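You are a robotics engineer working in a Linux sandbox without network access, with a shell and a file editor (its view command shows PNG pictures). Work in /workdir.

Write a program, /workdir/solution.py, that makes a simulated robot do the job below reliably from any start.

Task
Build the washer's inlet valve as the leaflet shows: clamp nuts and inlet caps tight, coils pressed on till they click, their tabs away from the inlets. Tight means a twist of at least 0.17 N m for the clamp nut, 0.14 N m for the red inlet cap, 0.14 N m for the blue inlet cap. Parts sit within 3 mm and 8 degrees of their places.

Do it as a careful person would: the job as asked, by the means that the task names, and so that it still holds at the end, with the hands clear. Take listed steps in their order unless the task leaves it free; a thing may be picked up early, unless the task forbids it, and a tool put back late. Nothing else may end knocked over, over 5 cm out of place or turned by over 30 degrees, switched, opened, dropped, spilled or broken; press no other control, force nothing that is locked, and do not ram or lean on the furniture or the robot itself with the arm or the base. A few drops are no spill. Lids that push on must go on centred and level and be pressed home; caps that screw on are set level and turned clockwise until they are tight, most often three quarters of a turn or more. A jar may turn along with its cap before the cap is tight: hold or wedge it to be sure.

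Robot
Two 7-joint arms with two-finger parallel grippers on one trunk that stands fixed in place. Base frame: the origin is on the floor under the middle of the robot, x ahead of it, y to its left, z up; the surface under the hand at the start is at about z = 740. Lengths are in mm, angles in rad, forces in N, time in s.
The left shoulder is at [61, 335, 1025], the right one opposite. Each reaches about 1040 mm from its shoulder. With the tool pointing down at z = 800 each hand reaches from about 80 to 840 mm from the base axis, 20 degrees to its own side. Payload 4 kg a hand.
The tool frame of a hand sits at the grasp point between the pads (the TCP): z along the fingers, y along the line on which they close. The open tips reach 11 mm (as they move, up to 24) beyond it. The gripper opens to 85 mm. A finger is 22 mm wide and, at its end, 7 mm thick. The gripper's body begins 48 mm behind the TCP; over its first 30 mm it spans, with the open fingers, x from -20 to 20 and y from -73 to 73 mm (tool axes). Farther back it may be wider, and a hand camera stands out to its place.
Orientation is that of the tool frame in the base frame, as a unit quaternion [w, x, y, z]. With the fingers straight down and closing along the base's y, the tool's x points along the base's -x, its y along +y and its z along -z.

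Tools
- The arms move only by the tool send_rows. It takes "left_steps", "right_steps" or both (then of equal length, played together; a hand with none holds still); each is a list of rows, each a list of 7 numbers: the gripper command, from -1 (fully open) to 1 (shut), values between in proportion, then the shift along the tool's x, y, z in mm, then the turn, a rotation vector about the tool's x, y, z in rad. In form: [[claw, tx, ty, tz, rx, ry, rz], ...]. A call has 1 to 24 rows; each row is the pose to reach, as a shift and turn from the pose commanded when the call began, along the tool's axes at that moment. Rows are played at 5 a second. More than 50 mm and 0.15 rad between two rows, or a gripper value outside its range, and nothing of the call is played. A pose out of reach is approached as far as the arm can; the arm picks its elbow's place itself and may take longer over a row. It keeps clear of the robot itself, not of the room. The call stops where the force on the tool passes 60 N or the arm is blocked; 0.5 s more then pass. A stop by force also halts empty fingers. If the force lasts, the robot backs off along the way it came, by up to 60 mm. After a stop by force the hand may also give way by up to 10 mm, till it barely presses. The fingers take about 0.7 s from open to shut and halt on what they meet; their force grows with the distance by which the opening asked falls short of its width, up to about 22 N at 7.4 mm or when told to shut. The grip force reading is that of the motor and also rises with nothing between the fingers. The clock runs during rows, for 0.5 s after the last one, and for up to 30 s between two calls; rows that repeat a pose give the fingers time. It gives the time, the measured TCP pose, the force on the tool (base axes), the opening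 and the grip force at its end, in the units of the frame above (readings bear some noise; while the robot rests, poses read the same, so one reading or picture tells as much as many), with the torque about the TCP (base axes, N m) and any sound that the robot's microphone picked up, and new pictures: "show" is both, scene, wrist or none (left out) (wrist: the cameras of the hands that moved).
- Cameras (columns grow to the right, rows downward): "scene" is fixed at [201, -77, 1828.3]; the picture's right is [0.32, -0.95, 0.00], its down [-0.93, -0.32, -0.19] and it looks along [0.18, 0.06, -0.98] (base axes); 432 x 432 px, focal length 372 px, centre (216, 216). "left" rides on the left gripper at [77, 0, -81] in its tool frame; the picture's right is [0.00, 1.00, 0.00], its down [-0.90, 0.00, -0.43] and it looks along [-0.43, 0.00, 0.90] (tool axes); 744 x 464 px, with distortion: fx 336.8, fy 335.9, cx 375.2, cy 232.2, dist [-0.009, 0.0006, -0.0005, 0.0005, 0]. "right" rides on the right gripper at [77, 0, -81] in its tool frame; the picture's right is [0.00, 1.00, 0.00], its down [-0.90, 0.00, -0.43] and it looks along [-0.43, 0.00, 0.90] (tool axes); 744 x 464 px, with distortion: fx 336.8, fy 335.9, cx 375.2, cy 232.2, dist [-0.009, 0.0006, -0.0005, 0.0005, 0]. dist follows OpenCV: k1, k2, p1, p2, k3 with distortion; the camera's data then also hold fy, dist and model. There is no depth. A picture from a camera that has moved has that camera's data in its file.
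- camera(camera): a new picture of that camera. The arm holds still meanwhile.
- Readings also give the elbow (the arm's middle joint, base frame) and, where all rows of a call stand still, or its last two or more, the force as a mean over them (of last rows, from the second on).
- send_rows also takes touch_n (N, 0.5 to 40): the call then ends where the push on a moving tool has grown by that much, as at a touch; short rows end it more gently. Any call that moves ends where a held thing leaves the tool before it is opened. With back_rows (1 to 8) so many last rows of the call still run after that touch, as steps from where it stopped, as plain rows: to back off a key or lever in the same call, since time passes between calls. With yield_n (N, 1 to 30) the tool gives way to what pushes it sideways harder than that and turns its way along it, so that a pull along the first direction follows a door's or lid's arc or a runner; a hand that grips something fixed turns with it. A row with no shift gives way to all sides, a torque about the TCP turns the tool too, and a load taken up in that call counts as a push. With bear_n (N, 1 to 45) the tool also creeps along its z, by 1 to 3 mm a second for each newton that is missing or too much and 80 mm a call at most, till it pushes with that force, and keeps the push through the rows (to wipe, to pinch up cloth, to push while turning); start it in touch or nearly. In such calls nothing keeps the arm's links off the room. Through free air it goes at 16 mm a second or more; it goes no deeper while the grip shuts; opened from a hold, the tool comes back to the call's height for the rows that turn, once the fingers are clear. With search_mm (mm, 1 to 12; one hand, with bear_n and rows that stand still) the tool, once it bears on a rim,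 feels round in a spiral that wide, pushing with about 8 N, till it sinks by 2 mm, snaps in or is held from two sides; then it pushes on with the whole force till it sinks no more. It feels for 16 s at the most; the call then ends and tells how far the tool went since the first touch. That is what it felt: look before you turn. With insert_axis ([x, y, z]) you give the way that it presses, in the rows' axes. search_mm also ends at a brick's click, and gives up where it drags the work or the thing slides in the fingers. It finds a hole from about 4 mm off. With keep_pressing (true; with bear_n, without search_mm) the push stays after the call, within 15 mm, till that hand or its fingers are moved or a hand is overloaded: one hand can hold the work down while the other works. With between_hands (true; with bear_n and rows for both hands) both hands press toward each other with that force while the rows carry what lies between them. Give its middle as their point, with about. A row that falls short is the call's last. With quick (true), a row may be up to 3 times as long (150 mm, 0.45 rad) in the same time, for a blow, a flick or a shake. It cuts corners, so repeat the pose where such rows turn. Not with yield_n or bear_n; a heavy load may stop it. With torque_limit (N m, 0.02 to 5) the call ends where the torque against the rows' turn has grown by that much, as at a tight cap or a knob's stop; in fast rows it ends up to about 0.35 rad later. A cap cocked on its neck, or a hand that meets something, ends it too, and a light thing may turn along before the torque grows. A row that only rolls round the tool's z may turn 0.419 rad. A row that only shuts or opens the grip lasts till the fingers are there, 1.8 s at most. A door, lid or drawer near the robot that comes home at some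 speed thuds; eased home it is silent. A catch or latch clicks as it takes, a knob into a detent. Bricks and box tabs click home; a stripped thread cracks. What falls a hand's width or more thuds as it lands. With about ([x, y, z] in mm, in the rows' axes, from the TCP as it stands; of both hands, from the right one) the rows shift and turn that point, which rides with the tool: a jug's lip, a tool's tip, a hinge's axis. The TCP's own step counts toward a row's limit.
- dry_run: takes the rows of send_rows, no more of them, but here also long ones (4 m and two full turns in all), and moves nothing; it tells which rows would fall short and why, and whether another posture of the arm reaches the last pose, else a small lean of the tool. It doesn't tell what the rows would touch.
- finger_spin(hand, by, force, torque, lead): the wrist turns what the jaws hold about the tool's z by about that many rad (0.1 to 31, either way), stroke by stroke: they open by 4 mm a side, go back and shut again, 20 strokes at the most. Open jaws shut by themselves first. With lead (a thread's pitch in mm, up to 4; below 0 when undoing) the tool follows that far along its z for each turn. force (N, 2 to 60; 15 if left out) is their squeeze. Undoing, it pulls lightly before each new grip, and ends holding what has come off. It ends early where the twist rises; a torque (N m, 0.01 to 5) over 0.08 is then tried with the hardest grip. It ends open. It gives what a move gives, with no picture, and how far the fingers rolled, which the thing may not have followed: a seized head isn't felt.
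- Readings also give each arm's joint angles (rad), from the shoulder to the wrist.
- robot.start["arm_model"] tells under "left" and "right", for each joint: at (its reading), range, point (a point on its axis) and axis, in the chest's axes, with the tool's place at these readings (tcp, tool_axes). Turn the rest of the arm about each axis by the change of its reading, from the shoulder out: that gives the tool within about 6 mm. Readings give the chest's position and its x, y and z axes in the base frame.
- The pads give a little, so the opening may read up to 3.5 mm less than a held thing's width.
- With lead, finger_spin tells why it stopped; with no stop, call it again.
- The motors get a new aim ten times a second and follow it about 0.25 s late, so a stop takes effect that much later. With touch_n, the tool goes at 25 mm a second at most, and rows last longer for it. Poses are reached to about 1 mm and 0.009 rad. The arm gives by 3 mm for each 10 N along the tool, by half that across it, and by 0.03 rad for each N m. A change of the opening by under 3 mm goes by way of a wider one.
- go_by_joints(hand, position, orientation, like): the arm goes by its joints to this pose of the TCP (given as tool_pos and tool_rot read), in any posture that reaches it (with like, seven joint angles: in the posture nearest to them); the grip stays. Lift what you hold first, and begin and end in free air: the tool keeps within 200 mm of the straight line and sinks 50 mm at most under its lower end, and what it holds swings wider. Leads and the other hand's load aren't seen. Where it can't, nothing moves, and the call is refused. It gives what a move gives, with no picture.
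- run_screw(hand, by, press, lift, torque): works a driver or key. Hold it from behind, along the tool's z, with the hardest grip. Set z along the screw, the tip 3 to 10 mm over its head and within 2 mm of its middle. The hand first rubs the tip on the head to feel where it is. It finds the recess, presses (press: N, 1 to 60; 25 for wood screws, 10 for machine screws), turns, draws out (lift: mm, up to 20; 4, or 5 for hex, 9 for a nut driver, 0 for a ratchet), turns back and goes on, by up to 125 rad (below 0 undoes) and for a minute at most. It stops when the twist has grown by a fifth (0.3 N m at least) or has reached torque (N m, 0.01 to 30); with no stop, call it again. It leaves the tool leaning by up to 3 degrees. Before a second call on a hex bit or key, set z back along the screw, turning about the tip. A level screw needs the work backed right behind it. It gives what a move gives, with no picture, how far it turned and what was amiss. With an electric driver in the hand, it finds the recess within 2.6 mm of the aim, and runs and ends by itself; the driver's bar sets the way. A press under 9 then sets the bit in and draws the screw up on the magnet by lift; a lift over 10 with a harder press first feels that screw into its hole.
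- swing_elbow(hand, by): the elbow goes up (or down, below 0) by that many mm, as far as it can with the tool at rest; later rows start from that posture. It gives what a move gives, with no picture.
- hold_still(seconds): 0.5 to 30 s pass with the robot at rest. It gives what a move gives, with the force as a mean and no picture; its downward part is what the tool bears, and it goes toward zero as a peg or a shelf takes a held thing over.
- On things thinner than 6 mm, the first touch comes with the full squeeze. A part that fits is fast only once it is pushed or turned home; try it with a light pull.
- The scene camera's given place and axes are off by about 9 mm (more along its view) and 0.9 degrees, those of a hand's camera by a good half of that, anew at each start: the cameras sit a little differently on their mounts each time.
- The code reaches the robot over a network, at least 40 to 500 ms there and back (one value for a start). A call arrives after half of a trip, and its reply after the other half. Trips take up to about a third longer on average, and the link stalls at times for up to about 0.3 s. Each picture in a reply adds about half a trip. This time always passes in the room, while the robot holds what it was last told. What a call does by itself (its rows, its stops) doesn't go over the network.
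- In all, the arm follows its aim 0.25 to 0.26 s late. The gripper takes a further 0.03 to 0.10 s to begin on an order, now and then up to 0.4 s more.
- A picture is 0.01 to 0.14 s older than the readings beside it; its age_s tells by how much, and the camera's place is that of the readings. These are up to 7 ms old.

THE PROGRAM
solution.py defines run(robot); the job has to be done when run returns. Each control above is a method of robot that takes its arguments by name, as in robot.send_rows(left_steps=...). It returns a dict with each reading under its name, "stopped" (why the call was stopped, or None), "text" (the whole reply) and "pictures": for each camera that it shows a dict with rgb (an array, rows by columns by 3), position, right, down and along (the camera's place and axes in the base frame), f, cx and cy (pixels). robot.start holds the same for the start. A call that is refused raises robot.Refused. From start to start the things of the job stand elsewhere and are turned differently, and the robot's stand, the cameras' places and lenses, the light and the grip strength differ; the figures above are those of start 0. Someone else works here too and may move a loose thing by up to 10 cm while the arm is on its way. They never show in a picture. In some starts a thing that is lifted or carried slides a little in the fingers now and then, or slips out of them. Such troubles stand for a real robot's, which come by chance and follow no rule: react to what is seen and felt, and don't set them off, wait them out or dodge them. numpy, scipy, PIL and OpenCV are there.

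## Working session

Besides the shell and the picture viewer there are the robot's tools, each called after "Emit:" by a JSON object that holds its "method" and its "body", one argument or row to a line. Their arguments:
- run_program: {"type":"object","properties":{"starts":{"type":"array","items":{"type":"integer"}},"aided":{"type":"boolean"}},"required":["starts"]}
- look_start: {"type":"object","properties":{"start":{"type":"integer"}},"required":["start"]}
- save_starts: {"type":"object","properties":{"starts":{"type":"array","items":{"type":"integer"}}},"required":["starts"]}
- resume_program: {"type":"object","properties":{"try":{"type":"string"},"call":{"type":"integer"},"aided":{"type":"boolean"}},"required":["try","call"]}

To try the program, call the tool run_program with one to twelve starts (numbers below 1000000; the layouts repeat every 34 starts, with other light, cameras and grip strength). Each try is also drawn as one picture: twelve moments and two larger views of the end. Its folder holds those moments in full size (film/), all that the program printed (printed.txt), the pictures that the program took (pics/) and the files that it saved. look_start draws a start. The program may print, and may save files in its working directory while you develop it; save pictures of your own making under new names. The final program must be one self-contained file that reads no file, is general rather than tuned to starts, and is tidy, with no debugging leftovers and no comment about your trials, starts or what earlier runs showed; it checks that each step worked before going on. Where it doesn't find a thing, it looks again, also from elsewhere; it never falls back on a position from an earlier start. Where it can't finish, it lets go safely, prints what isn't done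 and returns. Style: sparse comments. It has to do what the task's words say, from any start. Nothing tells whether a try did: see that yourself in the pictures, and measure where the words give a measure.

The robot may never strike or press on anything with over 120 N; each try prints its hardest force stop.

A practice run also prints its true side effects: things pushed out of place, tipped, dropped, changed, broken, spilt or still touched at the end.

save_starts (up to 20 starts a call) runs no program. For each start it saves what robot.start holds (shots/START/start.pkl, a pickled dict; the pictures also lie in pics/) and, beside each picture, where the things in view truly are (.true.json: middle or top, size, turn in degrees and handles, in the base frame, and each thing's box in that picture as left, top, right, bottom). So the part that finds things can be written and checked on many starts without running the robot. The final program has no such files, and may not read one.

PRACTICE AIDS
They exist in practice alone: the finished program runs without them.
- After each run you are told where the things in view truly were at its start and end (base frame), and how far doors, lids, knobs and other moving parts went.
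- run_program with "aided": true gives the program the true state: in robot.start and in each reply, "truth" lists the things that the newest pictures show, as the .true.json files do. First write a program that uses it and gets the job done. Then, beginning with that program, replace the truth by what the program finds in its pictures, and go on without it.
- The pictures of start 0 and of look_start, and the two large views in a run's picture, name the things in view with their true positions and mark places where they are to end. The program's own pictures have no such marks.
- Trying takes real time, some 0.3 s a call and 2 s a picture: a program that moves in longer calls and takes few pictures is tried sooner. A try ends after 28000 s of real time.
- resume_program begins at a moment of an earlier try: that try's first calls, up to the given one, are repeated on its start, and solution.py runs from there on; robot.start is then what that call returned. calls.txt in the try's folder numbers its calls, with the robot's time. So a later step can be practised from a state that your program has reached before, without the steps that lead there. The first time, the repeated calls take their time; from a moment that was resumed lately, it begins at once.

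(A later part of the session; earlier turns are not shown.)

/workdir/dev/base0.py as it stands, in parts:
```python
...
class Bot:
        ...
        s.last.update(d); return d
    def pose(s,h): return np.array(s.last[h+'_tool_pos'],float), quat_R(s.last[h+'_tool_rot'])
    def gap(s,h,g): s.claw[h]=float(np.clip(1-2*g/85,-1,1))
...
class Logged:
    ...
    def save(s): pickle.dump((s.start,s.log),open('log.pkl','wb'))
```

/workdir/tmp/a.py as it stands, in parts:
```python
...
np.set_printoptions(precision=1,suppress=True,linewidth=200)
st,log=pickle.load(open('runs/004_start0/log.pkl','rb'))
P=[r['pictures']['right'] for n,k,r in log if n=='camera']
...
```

View /workdir/tmp/a.png

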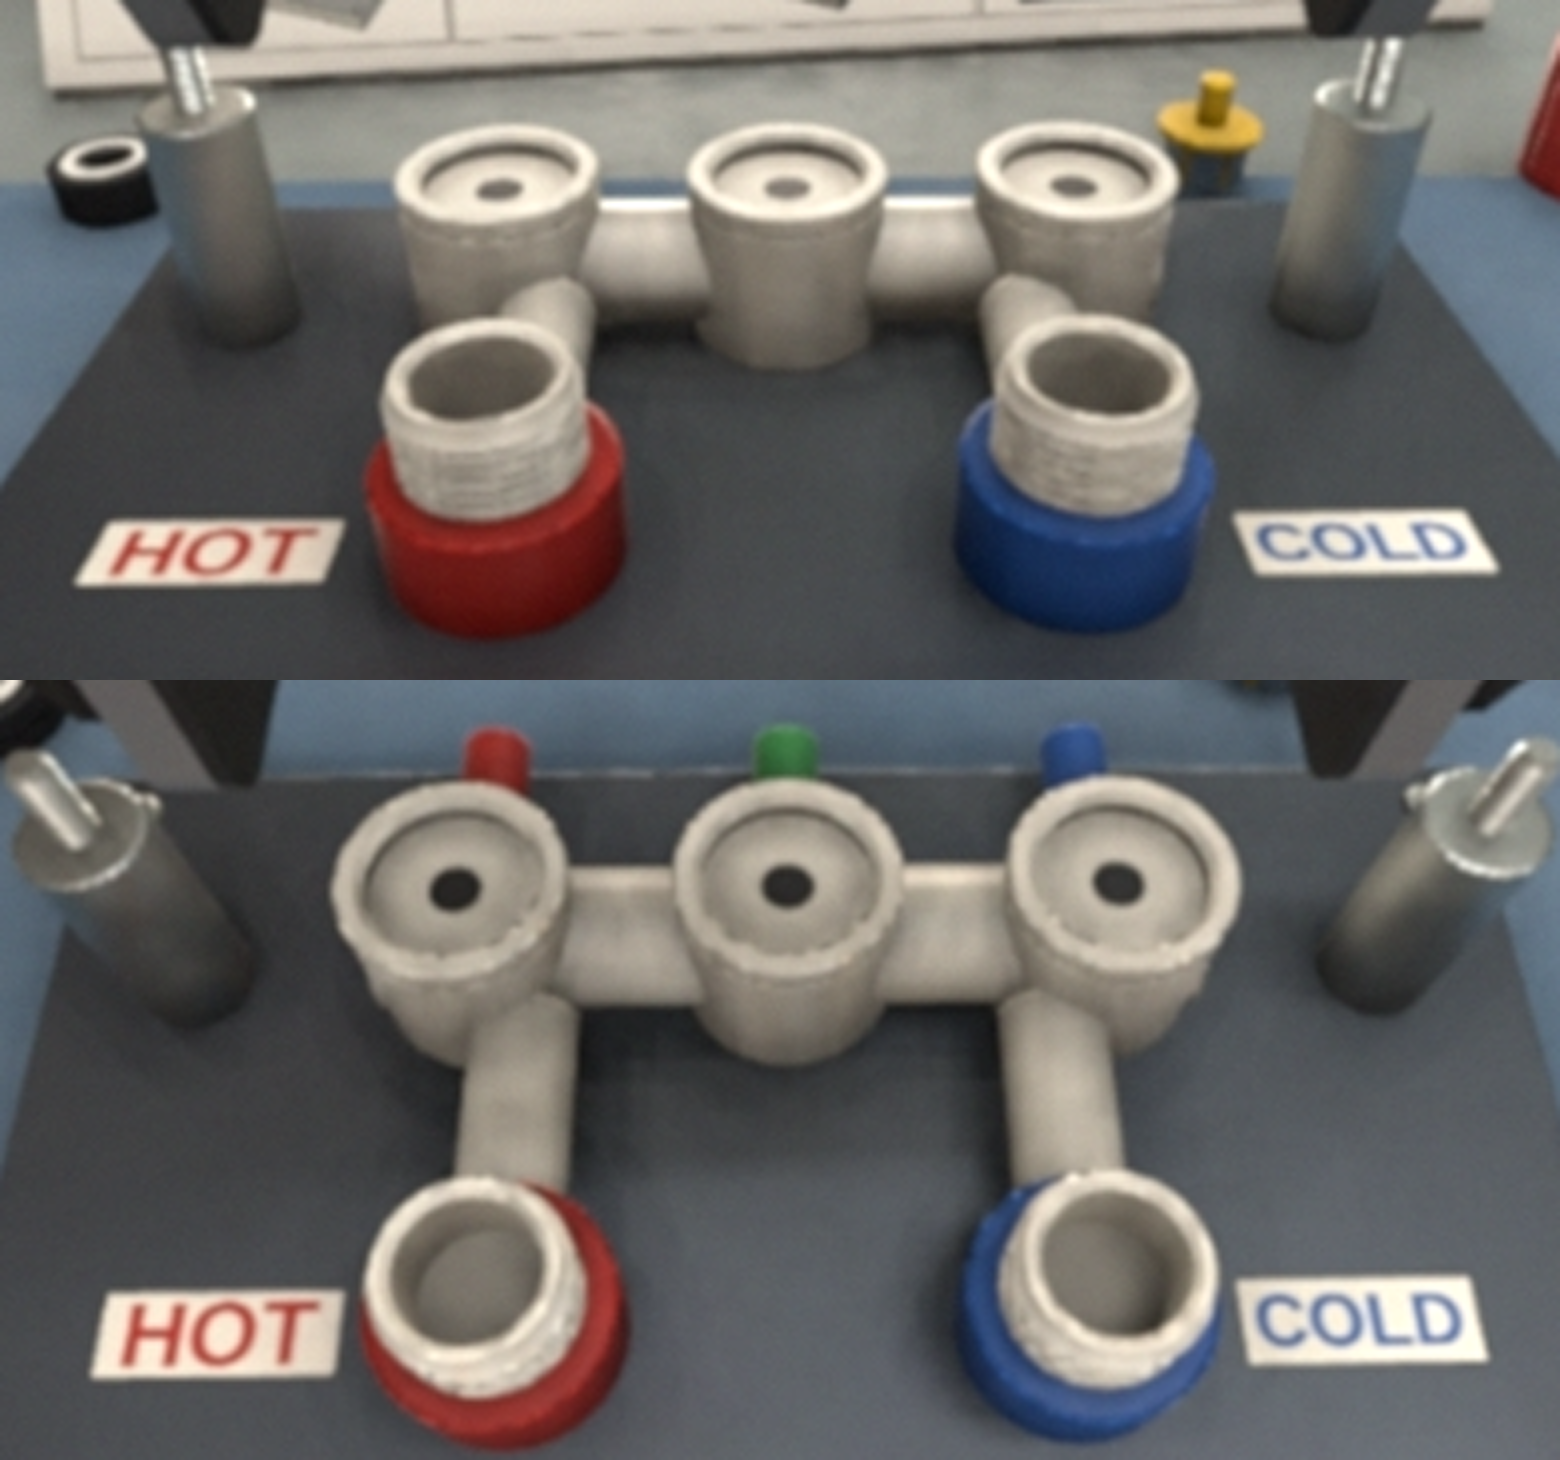

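```bash
cd /workdir; cat > dev/geom.py <<'E'
"""Builds the washer's inlet valve with two arms, guided by the hand cameras and by touch."""
import functools

import cv2
import numpy as np
from scipy.spatial.transform import Rotation

cv2.setNumThreads(1)
X, Y, Z = np.eye(3)
DOWN = np.diag([-1.0, 1.0, -1.0])


# ---------------------------------------------------------------- frames

def unit(v):
    return v / np.maximum(np.linalg.norm(v, axis=-1, keepdims=True), 1e-12)


def turn(vector):
    return cv2.Rodrigues(np.asarray(vector, float))[0]


def spin(degrees):
    return turn(Z * np.radians(degrees))


def turn_between(a, b):
    return Rotation.from_matrix(a.T @ b).as_rotvec()


def angle(a, b):
    return np.degrees(np.arccos(np.clip(unit(a) @ unit(b), -1, 1)))


def heading(v):
    return np.degrees(np.arctan2(v[1], v[0]))


def along_axis(axis, toward=X):
    """Axes with z on the given axis and x as near as can be to 'toward'."""
    y = unit(np.cross(axis, toward + 1e-6 * np.array([0.3, 0.5, 0.8])))
    return np.stack([np.cross(y, axis), y, np.broadcast_to(axis, y.shape)], -1)


class Pose:
    def __init__(self, p=(0, 0, 0), R=np.eye(3)):
        self.p, self.R = np.array(p, float), np.array(R, float)

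    def __call__(self, points):
        return np.asarray(points, float) @ self.R.T + self.p

    def __matmul__(self, other):
        return Pose(self(other.p), self.R @ other.R)

    def local(self, points):
        return (np.asarray(points, float) - self.p) @ self.R

    def inverse(self):
        return Pose(-self.p @ self.R, self.R.T)

    def moved(self, shift):
        return Pose(self.p + shift, self.R)

    def nudged(self, x):
        """Shifted (mm) and turned (degrees) along and about its own axes."""
        return self @ Pose(x[:3], turn(np.radians(x[3:6])))

    @property
    def axis(self):
        return self.R[:, 2]


# ---------------------------------------------------------------- shapes

(RED, GREEN, BLUE, YELLOW, BRASS, CREAM, WHITE, BLACK, STEEL, SLATE, WOOD, MAT, TABLE) = range(13)


class Lathe:
    """A turned solid; rows are (radius, height, material up to the next row), outside to the right."""

    def __init__(self, rows, at=(0, 0, 0), axis=Z):
        self.pose = Pose(at, along_axis(axis))
        rows = np.array(rows, float)
        self.r, self.z, self.material = rows[:, 0], rows[:, 1], rows[:-1, 2].astype(int)

    def cast(self, origin, rays):
        o, d = self.pose.local(origin), rays @ self.pose.R
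        r0, z0, dr, dz = (v[:, None] for v in (self.r[:-1], self.z[:-1], np.diff(self.r), np.diff(self.z)))
        flat = np.abs(dz[:, 0]) < 1e-6
        dd, od, oo = (d[:, :2] ** 2).sum(1), d[:, :2] @ o[:2], o[:2] @ o[:2]
        t = np.empty((len(flat), len(d)))
        with np.errstate(all='ignore'):
            tf = (z0[flat] - o[2]) / d[:, 2]
            s = (np.sqrt(oo + 2 * tf * od + tf * tf * dd) - r0[flat]) / dr[flat]
            t[flat] = np.where((s >= 0) & (s <= 1) & (tf > 0), tf, np.inf)
            k = dr[~flat] / dz[~flat]
            radius = r0[~flat] + k * (o[2] - z0[~flat])
            a, b, c = dd - (k * d[:, 2]) ** 2, od - radius * k * d[:, 2], oo - radius ** 2
            tc = (-b - np.sign(dz[~flat]) * np.sqrt(b * b - a * c)) / a
            s = (o[2] + tc * d[:, 2] - z0[~flat]) / dz[~flat]
            t[~flat] = np.where((s >= 0) & (s <= 1) & (tc > 0), tc, np.inf)
        return t.min(0), self.material[t.argmin(0)]

    def edges(self, eye, step):
        e = self.pose.local(eye)
        points, tangents = [], []
        for r, z in zip(self.r, self.z):
            if r > 0:
                a = np.linspace(0, 2 * np.pi, max(10, int(2 * np.pi * r / step)), endpoint=False)
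                points.append(np.c_[r * np.cos(a), r * np.sin(a), np.full(len(a), z)])
                tangents.append(np.c_[-np.sin(a), np.cos(a), 0 * a])
        for r0, z0, dr, dz in zip(self.r, self.z, np.diff(self.r), np.diff(self.z)):
            if dz > 1.5:
                c = (r0 + dr / dz * (e[2] - z0)) / max(np.hypot(*e[:2]), 1e-6)
                n = max(1, round(dz / step))
                s = (np.arange(n)[:, None] + 0.5) / n
                for a in np.arctan2(e[1], e[0]) + np.arccos(c) * np.array([1, -1]) if abs(c) < 1 else ():
                    out = np.array([np.cos(a), np.sin(a), 0])
                    points.append((r0 + s * dr) * out + (z0 + s * dz) * Z)
                    tangents.append(np.tile(unit(dr * out + dz * Z), (n, 1)))
        return self.pose(np.vstack(points)), np.vstack(tangents) @ self.pose.R.T


class Box:
    def __init__(self, xs, ys, zs, material):
        self.low, self.high = np.sort(np.array([xs, ys, zs], float)).T
        self.material = material

    def cast(self, origin, rays):
        with np.errstate(all='ignore'):
            a, b = (self.low - origin) / rays, (self.high - origin) / rays
        near, far = np.minimum(a, b).max(1), np.maximum(a, b).min(1)
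        return np.where((near <= far) & (near > 0), near, np.inf), np.full(len(rays), self.material)

    def edges(self, eye, step):
        points, tangents = [], []
        size = self.high - self.low
        for k in range(3):
            n = round(size[k] / step)
            for corner in ((0, 0), (0, 1), (1, 0), (1, 1)):
                s = np.tile(np.insert(np.array(corner, float), k, 0), (n, 1))
                s[:, k] = (np.arange(n) + 0.5) / max(n, 1)
                points.append(self.low + s * size)
                tangents.append(np.tile(np.eye(3)[k], (n, 1)))
        return np.vstack(points), np.vstack(tangents)


def cast(solids, origin, rays):
    """Distance to and material of what each ray meets first (inf and -1 for nothing)."""
    depth, material = np.full(len(rays), np.inf), np.full(len(rays), -1)
    for solid in solids:
        t, m = solid.cast(origin, rays)
        material = np.where(t < depth, m, material)
        depth = np.minimum(t, depth)
    return depth, material


def outline(solids, eye, step):
    """Visible edge points, their tangents, and whether the material changes across them."""
    points, tangents = (np.vstack(a) for a in zip(*(s.edges(eye, step) for s in solids)))
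    distance = np.linalg.norm(points - eye, axis=1)
    across = 0.3 * unit(np.cross(tangents, points - eye))
    depth, material = cast(solids, eye, unit(np.vstack([points + across, points - across]) - eye))
    depth, material = depth.reshape(2, -1) - distance, material.reshape(2, -1)
    seen = (depth.min(0) > -3.5) & (depth.max(0) > -0.6) & (depth.min(0) < 3.5)
    return points[seen], tangents[seen], (material[0] != material[1])[seen]
E
cat > dev/view0.py <<'E'
from geom import *
import pickle
@functools.lru_cache(4)
def straightening(fx, fy, cx, cy, dist, size):
    K = np.array([[fx, 0, cx], [0, fy, cy], [0, 0, 1]])
    return cv2.initUndistortRectifyMap(K, np.array(dist), None, K, size, cv2.CV_32FC1)

def sample(image, uv):
    flat = np.ascontiguousarray(uv, np.float32).reshape(-1, uv.shape[-2], 2)
    out = cv2.remap(image, flat, None, cv2.INTER_LINEAR, borderMode=cv2.BORDER_REPLICATE)
    return out.reshape(uv.shape[:-1] + image.shape[2:])

class View:
    def __init__(s, pic, mount=None, gap=85):
        s.f = np.array([pic['f'], pic.get('fy', pic['f'])]); s.c = np.array([pic['cx'], pic['cy']])
        h, w = pic['rgb'].shape[:2]; s.size=np.array([w,h])
        maps = straightening(*s.f, *s.c, tuple(pic.get('dist', [0]*5)), (w, h))
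        s.rgb = cv2.remap(pic['rgb'], *maps, cv2.INTER_CUBIC, borderMode=cv2.BORDER_REPLICATE)
        s.img = cv2.GaussianBlur(s.rgb.astype('f4'), (0, 0), 0.6)
        U,_,V=np.linalg.svd(np.array([pic['right'], pic['down'], pic['along']]).T)
        s.given = Pose(pic['position'], U@V)
        s.pose = s.given if mount is None else s.given.nudged(mount)
        m=np.zeros((h,w),'uint8')
        cv2.fillPoly(m,[np.array([(0,410),(100,375),(150,365),(215,285),(265,285),(265,355),(205,464),(0,464)]),np.array([(744,410),(644,375),(594,365),(534,285),(484,285),(484,355),(545,464),(744,464)])],1)
        m[:3]=m[-3:]=1;m[:,:3]=m[:,-3:]=1
        s.free=1-m.astype('f4')
    def project(s, P, pose=None):
        q = (pose or s.pose).local(P)
        return q[..., :2] / np.maximum(q[..., 2:],1) * s.f + s.c
    def rays(s, uv):
        q=(uv-s.c)/s.f
        return unit(np.concatenate([q,np.ones_like(q[...,:1])],-1)) @ s.pose.R.T
    def match(s, P, T, reach):
        uv = s.project(P); t = unit(s.project(P + 0.1*T) - uv); n = t[:, ::-1] * [1, -1]
        k = np.arange(-reach-1.5, reach+1.6, 0.5)
        line = uv[:, None] + k[:, None] * n[:, None]
        prof = sum(sample(s.img, line + d * t[:, None]) for d in (-1, 0, 1)) / 3
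        g = np.linalg.norm(prof[:, 2:] - prof[:, :-2], axis=2) / (prof.mean((1, 2))[:, None] + 25)
        k = k[2:-2]; l, m, r = g[:, :-2], g[:, 1:-1], g[:, 2:]
        merit = np.where((m >= l) & (m > r), np.sqrt(m) * np.exp(-0.5 * (k / (0.6*reach)) ** 2), 0)
        j = merit.argmax(1); i = np.arange(len(j))
        l, m, r = l[i, j], m[i, j], r[i, j]
        off = k[j] + 0.25 * np.clip((l - r) / np.minimum(l - 2*m + r, -1e-9), -1, 1)
        w = (merit[i, j] > 0) * np.clip((m - 0.02) / 0.08, 0, 1) * (sample(s.free, uv[None])[0] > 0.99)
        return uv + off[:, None] * n, n, w

def load(run):
    st,log=pickle.load(open(f'/workdir/runs/{run}/log.pkl','rb')); out=[]; last=st
    for i,(n,k,r) in enumerate(log):
        if 'left_tool_pos' in r: last=r
        if n=='camera' and k['camera']!='scene': out.append((i,k['camera'],r['pictures'][k['camera']],k.get('target'),last))
    return out
def draw(v,P,centre,half,px=400,extra=None):
    u=v.project(centre); s=px/(2*half*v.f[0]/v.pose.local(centre)[2])
    A=np.array([[1/s,0,u[0]-px/2/s],[0,1/s,u[1]-px/2/s]])
    im=cv2.warpAffine(v.rgb[...,::-1],A,(px,px),flags=cv2.INTER_CUBIC|cv2.WARP_INVERSE_MAP)
    im=(255*(im/255.)**0.75).astype('uint8')
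    for q in (v.project(P)-u)*s+px/2: cv2.circle(im,tuple(int(x*16) for x in q),12,(255,0,255),-1,cv2.LINE_AA,4)
    return im[::-1,::-1]
def grid(T,n,name):
    T=list(T)
    while len(T)%n: T.append(T[0]*0)
    cv2.imwrite(name,np.vstack([np.hstack(T[i:i+n]) for i in range(0,len(T),n)]))
E
cat > dev/fitfix.py <<'E'
from view0 import *
import json,sys
np.set_printoptions(precision=2,suppress=True,linewidth=200)
D=dict(px=64.5,py=119.,pz=13.,cx=24.,cp=47.5,cr=16.2,cri=12.7,cz=43.,cf=40.,hr=3.7,ix=-34.,iy=39.,ir=13.,iri=9.7,iz=46.,kr=17.,kz=30.,sy=94.5,sr=8.5,sz=55.,tr=3.,tz=70.,
 wx=56.5,wy=110.8,wr=3.7,lx0=-41.,lx1=-28.,ly0=63.,ly1=97.,mr=9.,mz=24.,nr=7.,nz=22.,orr=5.,oz=24.,ox=62.)
def fixture(d):
    d=type('D',(),d); S=[Box((-d.px,d.px),(-d.py,d.py),(0,d.pz),SLATE)]
    for k,c in ((1,RED),(0,GREEN),(-1,BLUE)):
        S+=[Lathe([(d.cr,d.pz,WHITE),(d.cr,d.cz,WHITE),(d.cri,d.cz,WHITE),(d.cri,d.cf,WHITE),(d.hr,d.cf,BLACK),(0,d.cf,0)],(d.cx,k*d.cp,0)),
            Lathe([(d.orr,d.cx,c),(d.orr,d.ox,c),(0,d.ox,c)],(0,k*d.cp,d.oz),X)]
    S+=[Lathe([(d.mr,-d.cp,WHITE),(d.mr,d.cp,WHITE)],(d.cx,0,d.mz),Y)]
    for k,c in ((1,RED),(-1,BLUE)):
        S+=[Lathe([(d.kr,d.pz,c),(d.kr,d.kz,c),(d.ir,d.kz,WHITE),(d.ir,d.iz,WHITE),(d.iri,d.iz,WHITE),(d.iri,d.kz,WHITE),(0,d.kz,0)],(d.ix,k*d.iy,0)),
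            Lathe([(d.nr,d.ix+12,WHITE),(d.nr,d.cx,WHITE)],(0,k*d.iy,d.nz),X),
            Lathe([(d.sr,d.pz,STEEL),(d.sr,d.sz,STEEL),(d.tr,d.sz,STEEL),(d.tr,d.tz,STEEL),(0,d.tz,0)],(d.cx,k*d.sy,0)),
            Box((d.lx0,d.lx1),(k*d.ly0,k*d.ly1),(d.pz,d.pz+.1),WHITE)]
        S+=[Lathe([(d.wr,d.pz+.6,WHITE),(0,d.pz+.6,0)],(j*d.wx,k*d.wy,0)) for j in (1,-1)]
    return S
def raw(S,eye,counts=None):
    return [s.edges(eye,3.0) for s in S]
if __name__=='__main__':
    sets=[('004_start0','right',(536,-40,0),slice(6,99)),('006_start4','left',(536,-40,0),slice(0,4)),('006_start4','right',(536,-40,0),slice(0,4))]
    V=[];M=[];F=[]
    for j,(run,h,f,sl) in enumerate(sets):
        for i,hh,pic,t,last in [x for x in load(run) if x[1]==h][sl]: V.append((j,View(pic),last,h))
        M.append(np.zeros(6)); F.append(np.array([f[0],f[1],752,0,0,f[2]],float))
    M[0]=np.array([.4,1.9,3.9,.09,-.26,.25]); F[0][:2]+=[.8,1.5]
    def gn(res,x,w,sig,it=2):
        for _ in range(it):
            r=res(x); J=np.array([(res(x+e*1e-3)-r)/1e-3 for e in np.eye(len(x))]).T
            W=w/(1+(r/sig)**2); x=x-np.linalg.solve((J.T*W)@J+1e-3*np.eye(len(x)),(J.T*W)@r)
        return x,res(x)
    fp=lambda f: Pose(f[:3],spin(f[5]))
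    def fitpose(S,f,m,vs,reach):
        C=[]
        for v in vs:
            v.pose=v.given.nudged(m); P,T,s=outline(S,fp(f).local(v.pose.p),3.)
            C.append((v,P,*v.match(fp(f)(P),T@fp(f).R.T,reach),s))
        def res(x): return np.concatenate([((v.project(fp(x[:6])(P),v.given.nudged(x[6:]))-q)*n).sum(1) for v,P,q,n,w,s in C]+[x[6:9]/5,x[9:]/.5,(x[2:3]-752)/.3])
        x,r=gn(res,np.r_[f,m],np.concatenate([c[4]*(0.3+0.7*c[5]) for c in C]+[np.ones(7)*3]),reach/4)
        return x[:6],x[6:],r
    keys=list(D)
    for rnd,reach in enumerate((12,10,8,6,4,3,3,2,2,2)):
        S=fixture(D)
        for j in range(len(sets)):
            F[j],M[j],r=fitpose(S,F[j],M[j],[v[1] for v in V if v[0]==j],reach)
            print(reach,F[j],M[j],np.median(abs(r)))
        if rnd<3: continue
        # dimensions: move each matched point with the nearest raw edge point's derivative
        A=[];b=[];W=[]
        for j,v,_,_ in V:
            v.pose=v.given.nudged(M[j]); fx=fp(F[j]); eye=fx.local(v.pose.p)
            P,T,s=outline(S,eye,3.); q,n,w=v.match(fx(P),T@fx.R.T,reach); r=((v.project(fx(P))-q)*n).sum(1)
            R0=np.vstack([e[0] for e in raw(S,eye)]); idx=np.array([np.argmin(((R0-p)**2).sum(1)) for p in P])
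            J=[]
            for k in keys:
                R1=np.vstack([e[0] for e in raw(fixture({**D,k:D[k]+1e-4}),eye)])
                J.append(((v.project(fx(R1[idx]))-v.project(fx(P)))*n).sum(1)/1e-4 if len(R1)==len(R0) else 0*r)
            for e in np.eye(6*len(sets)*2):
                e=e.reshape(-1,2,6)[j]*1e-4
                J.append(((v.project(fp(F[j]+e[0])(P),v.given.nudged(M[j]+e[1]))-v.project(fx(P)))*n).sum(1)/1e-4)
            A.append(np.array(J).T);b.append(r);W.append(w/(1+(r/(reach/4))**2))
        A,b,W=np.vstack(A),np.concatenate(b),np.concatenate(W)
        reg=np.ones(A.shape[1])*.3; reg[len(keys)+2::12]=1e4
        dx=-np.linalg.solve((A.T*W)@A+np.diag(reg),(A.T*W)@b)
        for k,d in zip(keys,dx): D[k]+=d
        for j,e in enumerate(dx[len(keys):].reshape(-1,2,6)): F[j]=F[j]+e[0]; M[j]=M[j]+e[1]
    print({k:round(float(v),2) for k,v in D.items()}); json.dump(D,open('fix.json','w'))
    S=fixture(D); T=[]
    for j,v,last,h in V:
        v.pose=v.given.nudged(M[j]); fx=fp(F[j]); m=M[j]
        P,Tn,s=outline(S,fx.local(v.pose.p),3.); T.append(draw(v,fx(P),fx([0,0,30]),125,750))
        pose0=v.pose
        for it in range(3):
            q,n,w=v.match(fx(P),Tn@fx.R.T,2); x,r=gn(lambda x:((v.project(fx(P),v.pose.nudged(x))-q)*n).sum(1),np.zeros(6),w,.5); v.pose=v.pose.nudged(x)
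        c=fx([0,0,40]); tool=np.array(last[h+'_tool_pos'])
        print(j,'shift of the fixture seen', pose0(v.pose.local(c))-c,'turn',np.degrees(turn_between(pose0.R,v.pose.R)),'cam-tool', (v.given.p-tool)-Rotation.from_quat(np.roll(last[h+'_tool_rot'],-1)).apply([77,0,-81]), np.median(abs(r)))
    grid([T[1],T[2],T[3],T[6]],2,'../tmp/a.png')
E
cd dev; time OMP_NUM_THREADS=1 python3 fitfix.py
```

```text
12 [536.66 -38.48 752.98   0.     0.     0.1 ] [ 0.44  1.62  3.98  0.08 -0.33  0.38] 1.0693130711770324
12 [535.31 -38.89 752.75   0.     0.     0.34] [ 2.21  0.29  2.64  0.26  0.02 -0.38] 2.5574173250956838
12 [536.46 -39.83 752.61   0.     0.     0.91] [ 2.91  1.72 -2.29  0.51 -1.01 -0.98] 3.1042458572751763
10 [536.57 -38.49 753.14   0.     0.     0.09] [ 0.35  1.4   3.99  0.04 -0.33  0.43] 0.9688329670538651
10 [535.18 -38.66 752.84   0.     0.     0.38] [ 3.52  0.04  5.78  0.35  0.01 -0.39] 1.7439785212191818
10 [536.74 -39.81 753.06   0.     0.     1.15] [ 4.03  2.18 -4.36  0.59 -1.63 -1.31] 2.1661245005989254
8 [536.53 -38.51 753.17   0.     0.     0.07] [ 0.36  1.31  4.01  0.03 -0.34  0.46] 0.881828416101801
8 [535.34 -38.7  753.19   0.     0.     0.19] [ 4.2   0.33  7.62  0.46 -0.   -0.22] 1.190003307703205
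8 [537.23 -40.12 753.34   0.     0.     0.74] [ 2.94  2.42 -5.2   0.55 -1.65 -0.95] 1.4528543059542864
6 [536.5  -38.53 753.15   0.     0.     0.04] [ 0.38  1.22  4.    0.01 -0.35  0.48] 0.8285673599664581
6 [535.59 -39.   753.72   0.     0.     0.12] [ 4.18  1.14  8.58  0.62  0.06 -0.11] 0.912488440188451
6 [537.52 -40.53 753.35   0.     0.     0.38] [ 1.08  2.39 -5.28  0.5  -1.42 -0.64] 1.0761661846615018
4 [536.34 -38.59 753.21   0.     0.     0.02] [ 0.33  0.98  3.72 -0.03 -0.35  0.53] 0.5796690480008371
4 [535.92 -39.82 754.07   0.     0.     0.13] [ 4.09  0.79  9.64  0.48  0.14 -0.05] 0.5603410476597154
4 [537.3  -41.16 753.18   0.     0.     0.09] [-2.32  1.59 -5.32  0.34 -0.88 -0.33] 0.6129179476049342
3 [536.24 -38.6  753.3    0.     0.    -0.01] [ 0.36  0.89  3.61 -0.04 -0.36  0.56] 0.4696221716501645
3 [535.91 -40.2  754.09   0.     0.     0.03] [ 4.53  0.04 10.01  0.31  0.02  0.04] 0.4247195214332312
3 [537.09 -41.5  753.15   0.     0.     0.2 ] [-3.75  0.69 -5.14  0.16 -0.63 -0.39] 0.4650347834859804
3 [536.2  -38.61 753.36   0.     0.    -0.02] [ 0.36  0.81  3.54 -0.05 -0.36  0.57] 0.4345645581748755
3 [535.88 -40.31 754.08   0.     0.     0.1 ] [ 4.37 -0.25 10.08  0.24  0.06 -0.01] 0.37375524108454206
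3 [537.03 -41.59 753.19   0.     0.     0.3 ] [-4.18  0.51 -5.11  0.12 -0.55 -0.46] 0.4061076912446804
2 [536.16 -38.6  753.41   0.     0.    -0.03] [ 0.39  0.81  3.52 -0.05 -0.36  0.58] 0.4246560809712243
2 [535.86 -40.34 754.15   0.     0.     0.11] [ 4.27 -0.3  10.11  0.23  0.08 -0.02] 0.35748492042529617
2 [537.   -41.61 753.25   0.     0.     0.31] [-4.28  0.45 -5.09  0.1  -0.53 -0.46] 0.38710792508724134
2 [536.13 -38.6  753.45   0.     0.    -0.03] [ 0.4   0.81  3.53 -0.05 -0.36  0.58] 0.4121938611356857
2 [535.83 -40.36 754.17   0.     0.     0.12] [ 4.23 -0.34 10.15  0.22  0.08 -0.02] 0.34673369362054873
2 [536.98 -41.6  753.28   0.     0.     0.31] [-4.31  0.43 -5.05  0.1  -0.52 -0.46] 0.37571134804674533
2 [536.1  -38.59 753.47   0.     0.    -0.03] [ 0.39  0.79  3.54 -0.05 -0.36  0.58] 0.40740327238186375
2 [535.81 -40.37 754.17   0.     0.     0.11] [ 4.23 -0.37 10.18  0.22  0.08 -0.02] 0.34061063352226806
2 [536.96 -41.6  753.31   0.     0.     0.31] [-4.32  0.42 -5.02  0.1  -0.52 -0.45] 0.3742737930534889
{'px': 64.34, 'py': 119.57, 'pz': 12.43, 'cx': 24.19, 'cp': 48.06, 'cr': 16.48, 'cri': 13.39, 'cz': 42.01, 'cf': 38.83, 'hr': 3.66, 'ix': -33.89, 'iy': 40.02, 'ir': 12.39, 'iri': 9.4, 'iz': 43.52, 'kr': 16.96, 'kz': 29.38, 'sy': 95.03, 'sr': 8.93, 'sz': 53.54, 'tr': 2.21, 'tz': 68.73, 'wx': 56.01, 'wy': 111.2, 'wr': 3.38, 'lx0': -40.03, 'lx1': -27.61, 'ly0': 64.97, 'ly1': 99.35, 'mr': 10.48, 'mz': 24.75, 'nr': 7.7, 'nz': 21.92, 'orr': 5.27, 'oz': 22.33, 'ox': 62.09}
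0 shift of the fixture seen [-0.   -0.01 -0.15] turn [ 0.15 -0.05  0.05] cam-tool [ 0.18  1.5  -0.64] 0.3118297297964917
0 shift of the fixture seen [-0.21 -0.1   0.3 ] turn [-0.09  0.12  0.04] cam-tool [0.1  0.77 0.3 ] 0.2936922205478511
0 shift of the fixture seen [0.   0.05 0.11] turn [ 0.06  0.02 -0.01] cam-tool [0.23 1.28 0.26] 0.39617973596750955
0 shift of the fixture seen [0.   0.03 0.09] turn [-0.12  0.02 -0.05] cam-tool [0.06 1.43 0.02] 0.3757270244493917
0 shift of the fixture seen [-0.18  0.02  0.09] turn [-0.09  0.13 -0.  ] cam-tool [-0.19  1.2   0.16] 0.3790908435245418
0 shift of the fixture seen [ 0.36  0.12 -0.11] turn [ 0.03 -0.34 -0.17] cam-tool [ 0.22  1.56 -0.16] 0.36178936898977176
0 shift of the fixture seen [ 0.16 -0.16 -0.53] turn [0.06 0.11 0.02] cam-tool [0.39 0.8  0.1 ] 0.34534005551538044
0 shift of the fixture seen [-0.2   0.05 -0.15] turn [-0.03  0.04  0.05] cam-tool [ 0.27  0.76 -0.09] 0.45579668631812764
0 shift of the fixture seen [-0.02  0.21  0.13] turn [-0.47  0.17  0.07] cam-tool [0.16 1.58 0.15] 0.3045155022195747
1 shift of the fixture seen [-0.11 -0.2  -0.09] turn [ 0.34 -0.25 -0.07] cam-tool [-0.07 -0.85  1.02] 0.26513049159983415
1 shift of the fixture seen [-0.03  0.09  0.03] turn [-0.23  0.06  0.02] cam-tool [-0.19 -0.79  1.1 ] 0.29470899818703616
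1 shift of the fixture seen [ 0.26  0.11 -0.31] turn [ 0.21 -0.06 -0.01] cam-tool [ 0.09 -0.22  1.26] 0.27643493781844797
1 shift of the fixture seen [-0.26 -0.17 -0.39] turn [ 0.2  -0.08 -0.05] cam-tool [-0.56 -0.71  1.17] 0.27088731857063564
2 shift of the fixture seen [-0.12 -0.37 -0.52] turn [ 0.27 -0.45 -0.08] cam-tool [ 1.23 -1.51 -0.76] 0.35942570526489903
2 shift of the fixture seen [-0.15  0.22  0.17] turn [-0.02  0.03  0.08] cam-tool [ 0.99 -1.65  0.21] 0.283242368822084
2 shift of the fixture seen [-0.12 -0.05 -0.22] turn [ 0.17 -0.07 -0.05] cam-tool [ 0.62 -1.47  0.08] 0.3370085146109622
2 shift of the fixture seen [-0.04 -0.07 -0.03] turn [-0.33 -0.08 -0.04] cam-tool [ 1.32 -1.76 -0.06] 0.3425793954503256
real	0m35.043s
user	0m34.595s
sys	0m0.260s
```

View /workdir/tmp/a.png

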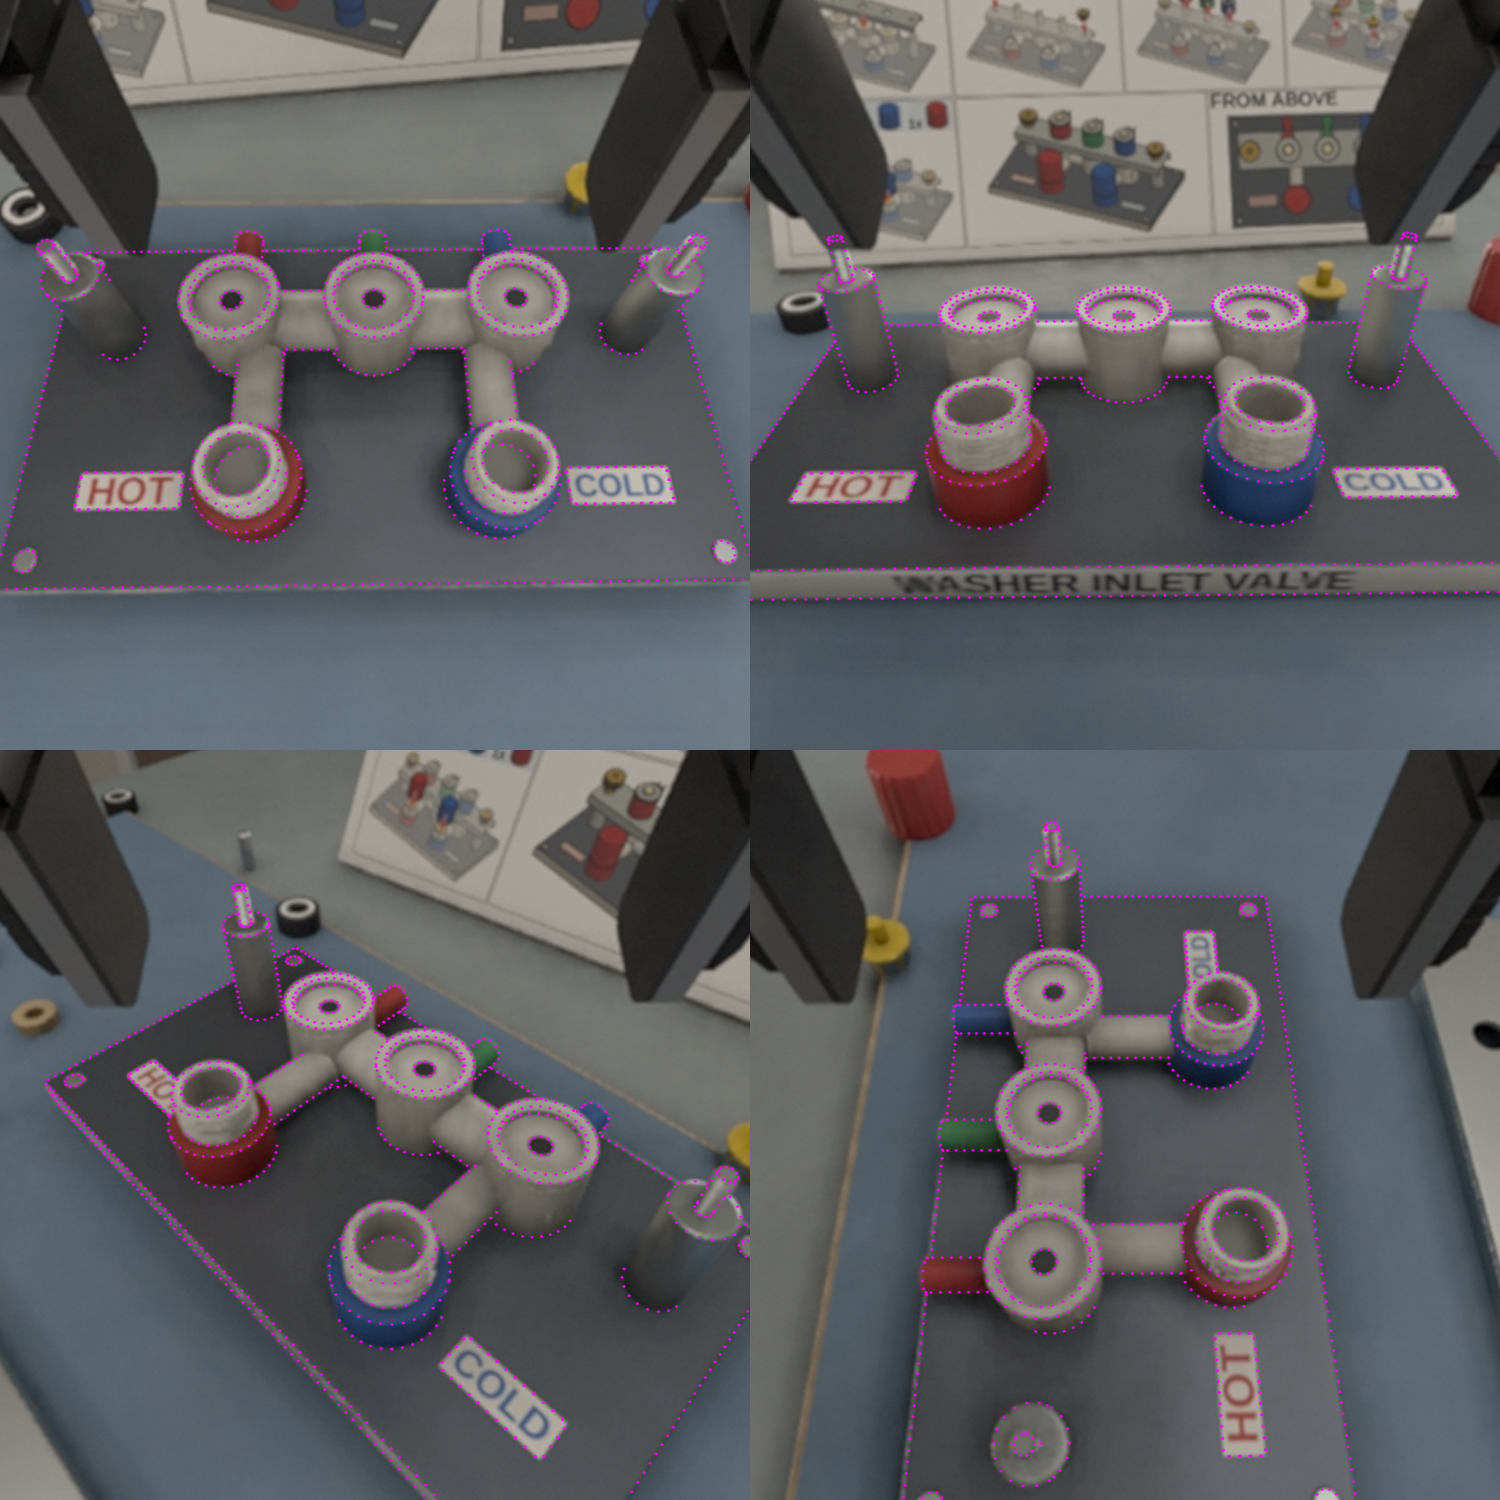

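```bash
cd /workdir; cat > dev/shapes.py <<'E'
from geom import *  #DEV

# The valve's frame: origin on the mat under the middle of the base plate, x from the inlets
# toward the chambers, y toward the hot side.
ROW_X, INLET_X = 24.1, -33.9
CHAMBER_Y, INLET_Y, STUD_Y = 48.0, 40.0, 95.0
BASE_HALF, BASE_TOP = (64.3, 119.6), 13.8


def valve_body():
    top = BASE_TOP
    solids = [Box((-BASE_HALF[0], BASE_HALF[0]), (-BASE_HALF[1], BASE_HALF[1]), (1.3, top), SLATE),
              Lathe([(10.5, -48, WHITE), (10.5, 48, WHITE)], (ROW_X, 0, 26), Y)]
    for side, colour in ((1, RED), (0, GREEN), (-1, BLUE)):
        solids += [Lathe([(16.5, top, WHITE), (16.5, 43.3, WHITE), (13.4, 43.3, WHITE), (13.4, 40.1, WHITE),
                          (3.7, 40.1, BLACK), (0, 40.1, BLACK)], (ROW_X, side * CHAMBER_Y, 0)),
                   Lathe([(5.3, 24, colour), (5.3, 62.1, colour), (0, 62.1, colour)],
                         (0, side * CHAMBER_Y, 23.6), X)]
    for side, colour in ((1, RED), (-1, BLUE)):
        solids += [Lathe([(17, top, colour), (17, 30.7, colour), (12.4, 30.7, WHITE), (12.4, 44.8, WHITE),
                          (9.4, 44.8, WHITE), (9.4, 30.7, WHITE), (0, 30.7, WHITE)], (INLET_X, side * INLET_Y, 0)),
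                   Lathe([(7.7, -22, WHITE), (7.7, 24, WHITE)], (0, side * INLET_Y, 23.2), X),
                   Lathe([(8.9, top, STEEL), (8.9, 54.8, STEEL), (2.5, 54.8, STEEL), (2.5, 70, STEEL),
                          (0, 70, STEEL)], (ROW_X, side * STUD_Y, 0)),
                   Box((-40, -27.6), (side * 65, side * 99.3), (top, top + 0.1), WHITE)]
        solids += [Lathe([(3.4, top + 0.6, WHITE), (0, top + 0.6, WHITE)], (x, side * 111.2, 0)) for x in (-56, 56)]
    return solids


VALVE = valve_body()
E
cat > dev/calib.py <<'E'
from shapes import *
from view0 import *
COL=np.zeros((13,3))+100
for m,c in {SLATE:(70,72,80),WHITE:(170,165,155),RED:(140,30,30),BLUE:(30,60,120),GREEN:(50,120,60),MAT:(85,105,130),STEEL:(110,110,110),TABLE:(115,118,110),BLACK:(40,40,40)}.items(): COL[m]=c
def climb(score,x,spread,rounds=6,n=120):
    rng=np.random.default_rng(0); x=np.array(x,float); spread=np.array(spread,float)
    for _ in range(rounds):
        c=x+rng.standard_normal((n,len(x)))*spread; c[0]=x
        best=c[np.argsort(-score(c))[:n//8]]
        x=best.mean(0); spread=0.7*best.std(0)+0.3*spread
    return x,score(x[None])[0]
def gn(res,x,w,sig,it=2):
    for _ in range(it):
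        r=res(x); J=np.array([(res(x+e*1e-3)-r)/1e-3 for e in np.eye(len(x))]).T
        W=w/(1+(r/sig)**2); x=x-np.linalg.solve((J.T*W)@J+1e-3*np.eye(len(x)),(J.T*W)@r)
    return x,res(x)
def pattern(eye,step):
    g=np.stack(np.meshgrid(np.arange(-80,81,step),np.arange(-135,136,step),[14]),-1).reshape(-1,3); d=unit(g-eye)
    t,m=cast(VALVE,eye,d); t=np.where(m<0,-eye[2]/d[:,2],t)
    return (eye+t[:,None]*d).astype('f4'),np.log(COL[np.where(m<0,MAT,m)]+15).astype('f4')
def placed(P,c,z=752):
    a=np.radians(c[:,2:3]); co,si=np.cos(a),np.sin(a)
    return np.stack([c[:,:1]+co*P[:,0]-si*P[:,1],c[:,1:2]+si*P[:,0]+co*P[:,1],z+P[:,2]+0*a],-1)
def likeness(v,W,want,blur):
    key=('b',blur)
    if key not in v.__dict__.setdefault('cache',{}): v.cache[key]=np.dstack([cv2.GaussianBlur(np.log(v.img+15),(0,0),blur),v.free])
    s=sample(v.cache[key],v.project(W)); w=s[...,3:]; n=w.sum(1,keepdims=True)+1e-3
    a=s[...,:3]-(s[...,:3]*w).sum(1,keepdims=True)/n; b=want-(want*w).sum(1,keepdims=True)/n
    a=a-0.6*a.mean(2,keepdims=True); b=b-0.6*b.mean(2,keepdims=True)
    return (a*b*w).sum((1,2))/np.sqrt((a*a*w).sum((1,2))*(b*b*w).sum((1,2))+1e-3)*np.sqrt(w.mean((1,2)))
def find_valve(views):
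    P,want=pattern(np.array([0,0,5000.]),13)
    c=np.stack(np.meshgrid(np.arange(320,780,14),np.arange(-260,300,14),np.arange(-40,41,10)),-1).reshape(-1,3).astype('f4')
    f=lambda c,blur=5: sum(likeness(v,placed(P,c),want,blur) for v in views)/len(views)
    sc=np.concatenate([f(c[i:i+1000]) for i in range(0,len(c),1000)])
    P,want=pattern(np.array([0,0,5000.]),7)
    return climb(lambda c:f(c,3),c[sc.argmax()],[8,8,5])
fp=lambda f: Pose(f[:3],spin(f[3]))
def calibrate(views,f):
    pats=[pattern(fp([*f[:2],752,f[2]]).local(v.given.p),7) for v in views]
    for v in views: v.pose=v.given
    def sc(c): return sum(likeness(v,placed(P,c)-(c[:,3:]@v.given.R.T)[:,None],want,2.5) for v,(P,want) in zip(views,pats))/len(views)
    x,s=climb(sc,[*f,0,0,0],[5,5,1.5,4,4,6],10,64)
    x=np.r_[x[:2],752,x[2],x[3:],0,0,0]
    for reach in (6,4,3,2,2,2):
        C=[]; fx=fp(x)
        for v in views:
            v.pose=v.given.nudged(x[4:]); P,T,st=outline(VALVE,fx.local(v.pose.p),4.)
            C.append((v,P,*v.match(fx(P),T@fx.R.T,reach),st))
        def res(x): return np.concatenate([((v.project(fp(x)(P),v.given.nudged(x[4:]))-q)*n).sum(1) for v,P,q,n,w,s in C]+[x[4:7]/5,x[7:]/.5,(x[2:3]-752)/3])
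        x,r=gn(res,x,np.concatenate([c[4]*(0.3+0.7*c[5]) for c in C]+[np.ones(7)]),reach/3)
    for v in views: v.pose=v.given.nudged(x[4:])
    return x,s,np.median(abs(r))
def quat(q): return Rotation.from_quat(np.roll(q,-1)).as_matrix()
if __name__=='__main__':
    import time
    np.set_printoptions(precision=2,suppress=True,linewidth=200)
    O=[]
    for i in range(34):
        st=pickle.load(open(f'../shots/{i}/start.pkl','rb')); V=[View(st['pictures'][h]) for h in ('left','right')]; t=time.time()
        f,s=find_valve(V); print(i,f,round(s,2),round(time.time()-t,1),end=' | ' if i%3<2 else '\n'); O.append(f)
    np.save('valves.npy',O); cal={}
    for run,i in (('004_start0',0),('006_start4',4),('006_start19',19),('006_start1',1),('006_start6',6)):
        for h in ('left','right'):
            L=[x for x in load(run) if x[1]==h]
            if not L: continue
            bias=np.mean([np.array(x[2]['position'])-x[4][h+'_tool_pos']-quat(x[4][h+'_tool_rot'])@[77,0,-81] for x in L],0)
            V=[View(x[2]) for x in (L[:4] if i else L[6:])]
            for v in V: v.given=v.given.moved(-bias)
            t=time.time(); x,s,r=calibrate(V,O[i]); print(run,h,bias,x,round(s,2),round(r,2),round(time.time()-t,1)); cal[run,h]=(bias,x)
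    pickle.dump(cal,open('cal.pkl','wb'))
E
cd dev; export OMP_NUM_THREADS=1 OPENBLAS_NUM_THREADS=1; time python3 calib.py
```

```text
0 [530.35 -39.02   0.53] 0.56 1.5 | 1 [435.14  55.62  -0.54] 0.58 1.5 | 2 [631.02 104.58   0.68] 0.51 1.6
3 [587.62  12.12   0.71] 0.44 1.6 | 4 [537.24 -41.59  -0.01] 0.41 1.5 | 5 [578.82 -86.95   1.09] 0.59 1.5
6 [536.96 -37.05   0.08] 0.51 1.5 | 7 [589.02  58.08   1.19] 0.49 1.5 | 8 [534.32 -34.89   0.3 ] 0.57 1.5
9 [537.18  12.67   0.01] 0.53 1.5 | 10 [582.97  13.19   0.29] 0.57 1.5 | 11 [534.18  57.66  -0.35] 0.52 1.5
12 [631.27   6.55  -0.  ] 0.49 1.5 | 13 [489.09 -41.89   0.24] 0.56 1.5 | 14 [636.09 113.91   0.43] 0.47 1.5
15 [482.18  10.64   2.18] 0.47 1.5 | 16 [633.27   4.5    1.29] 0.34 1.6 | 17 [583.98  60.26   0.5 ] 0.51 1.3
18 [488.11  12.61   0.34] 0.44 1.3 | 19 [581.25   8.93  -0.17] 0.49 1.4 | 20 [483.14 -92.77   0.64] 0.55 1.3
21 [532.64 105.1   -0.13] 0.56 1.5 | 22 [484.42 -81.6    0.25] 0.59 1.3 | 23 [535.22  66.87   0.2 ] 0.53 1.5
24 [586.66 -36.42   0.58] 0.52 1.7 | 25 [536.4  -93.78   0.43] 0.44 1.3 | 26 [580.99  14.47  -0.38] 0.42 1.4
27 [531.9   10.77   0.23] 0.57 1.3 | 28 [590.62  16.22   1.17] 0.57 1.3 | 29 [540.46 -90.98   0.4 ] 0.53 1.5
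30 [542.79   8.81   0.36] 0.46 1.3 | 31 [487.42   7.37  -0.07] 0.49 1.3 | 32 [537.67 -49.35   0.25] 0.57 1.3
33 [593.38 113.37   0.43] 0.54 1.6 | 004_start0 right [0.09 1.15 0.05] [536.   -39.74 752.11  -0.03   0.32   0.78   3.58  -0.05  -0.34   0.59] 0.73 0.42 1.8
006_start4 left [-0.18 -0.64  1.14] [536.   -39.74 751.66   0.16   4.09  -0.38  10.33   0.22   0.12  -0.05] 0.66 0.34 0.7
006_start4 right [ 1.04 -1.7  -0.04] [535.95 -39.94 752.01   0.35  -4.37   0.45  -4.92   0.1   -0.51  -0.49] 0.69 0.36 0.8
006_start19 left [-0.46  0.4   1.24] [585.71   9.93 751.38  -0.18   3.53   0.55  -0.75  -0.57   0.36  -0.55] 0.65 0.39 0.7
006_start19 right [-1.66 -0.8   0.05] [586.06  10.22 751.9   -0.08   3.52  -3.06   3.    -0.46  -0.62  -0.49] 0.66 0.34 0.7
006_start1 left [ 0.18 -0.55  1.06] [436.07  59.9  751.86  -0.26   3.1    0.42   0.16  -0.18   0.36   0.09] 0.7 0.38 0.9
006_start1 right [ 1.45 -0.22  0.11] [436.03  59.97 751.87  -0.17  -1.24  -0.84  -5.62  -0.49  -0.24   0.45] 0.72 0.41 0.8
006_start6 left [-0.57 -0.07  1.12] [535.88 -39.45 751.79  -0.    -3.79  -0.09  -0.32  -0.04   0.46  -0.06] 0.67 0.29 0.7
006_start6 right [-0.76 -1.57  0.16] [535.78 -39.8  751.77   0.05  -5.52  -6.77   5.11   0.11   0.23   0.31] 0.71 0.34 0.7
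real	0m59.152s
user	0m58.579s
sys	0m0.400s
```

```bash
cd /workdir/dev; cat > ../tmp/a.py <<'E'
import sys; sys.path.insert(0,'.')
from calib import *
import json
O=np.load('valves.npy'); G=np.c_[np.round((O[:,0]-36)/50)*50+36,np.round((O[:,1]-10)/50)*50+10]
np.save('truevalves.npy',G)
def ortho(V,f,z,s=1.,xr=(380,-300),yr=(560,-560)):
    x,y=np.meshgrid(np.arange(*xr,-1/s),np.arange(*yr,-1/s),indexing='ij'); P=f(np.stack([x,y,0*x+z],-1))
    acc=0;w=1e-9
    for v in V:
        uv=v.project(P); k=sample(v.free,uv)*(v.pose.local(P)[...,2]>1)/np.linalg.norm(P-v.pose.p,axis=-1)**12*300.**12
        acc=acc+sample(v.img,uv)*k[...,None]; w=w+k[...,None]
    return (acc/w)[...,::-1].astype('uint8')
cal=pickle.load(open('cal.pkl','rb'))
V=[]
for i,h,pic,t,l in load('006_start19'):
    v=View(pic); b,x=cal['006_start19',h]; v.pose=v.given.moved(-b).nudged(x[4:]); 
    if v.pose.p[2]>900: V.append(v)
im=ortho(V,Pose((586,10,752)),0,1.4); 
for t in range(-500,501,50):
    cv2.line(im,(int((560-t)*1.4),0),(int((560-t)*1.4),9999),(0,255,255),1); cv2.putText(im,str(t),(int((560-t)*1.4),12),0,.4,(255,0,255))
    cv2.line(im,(0,int((380-t)*1.4)),(9999,int((380-t)*1.4)),(0,255,255),1); cv2.putText(im,str(t),(0,int((380-t)*1.4)),0,.4,(255,0,255))
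cv2.imwrite('../tmp/a.png',im)
# mean of the scene pictures on the table plane
acc=[]
for i in range(34):
    st=pickle.load(open(f'../shots/{i}/start.pkl','rb')); v=View(st['pictures']['scene']); v.free[3:-3,3:-3]=1
    acc.append(ortho([v],Pose((*G[i],752)),-12,1.,(450,-330),(700,-700)))
a=np.array(acc,float); a[a.sum(-1)==0]=np.nan
im=np.nanmedian(a,0).astype('uint8')
for i in range(34):
    for c in ('scene','left','right'):
        for t in json.load(open(f'../shots/{i}/pics/000_{c}.true.json'))['things']:
            q=np.array(t['centre'][:2])-G[i]; cv2.circle(im,(int(700-q[1]),int(450-q[0])),3 if 'plate' not in t['name'] else 7,(0,0,255) if t['tilt']>5 else (0,255,255) if t['name'].split()[-1] in ('diaphragm','plunger','guide') else (0,255,0),-1)
cv2.imwrite('../tmp/b.png',im)
E
python3 ../tmp/a.py 2>/dev/null
```

```text
bash:  1707 Killed                     python3 ../tmp/a.py 2> /dev/null
```

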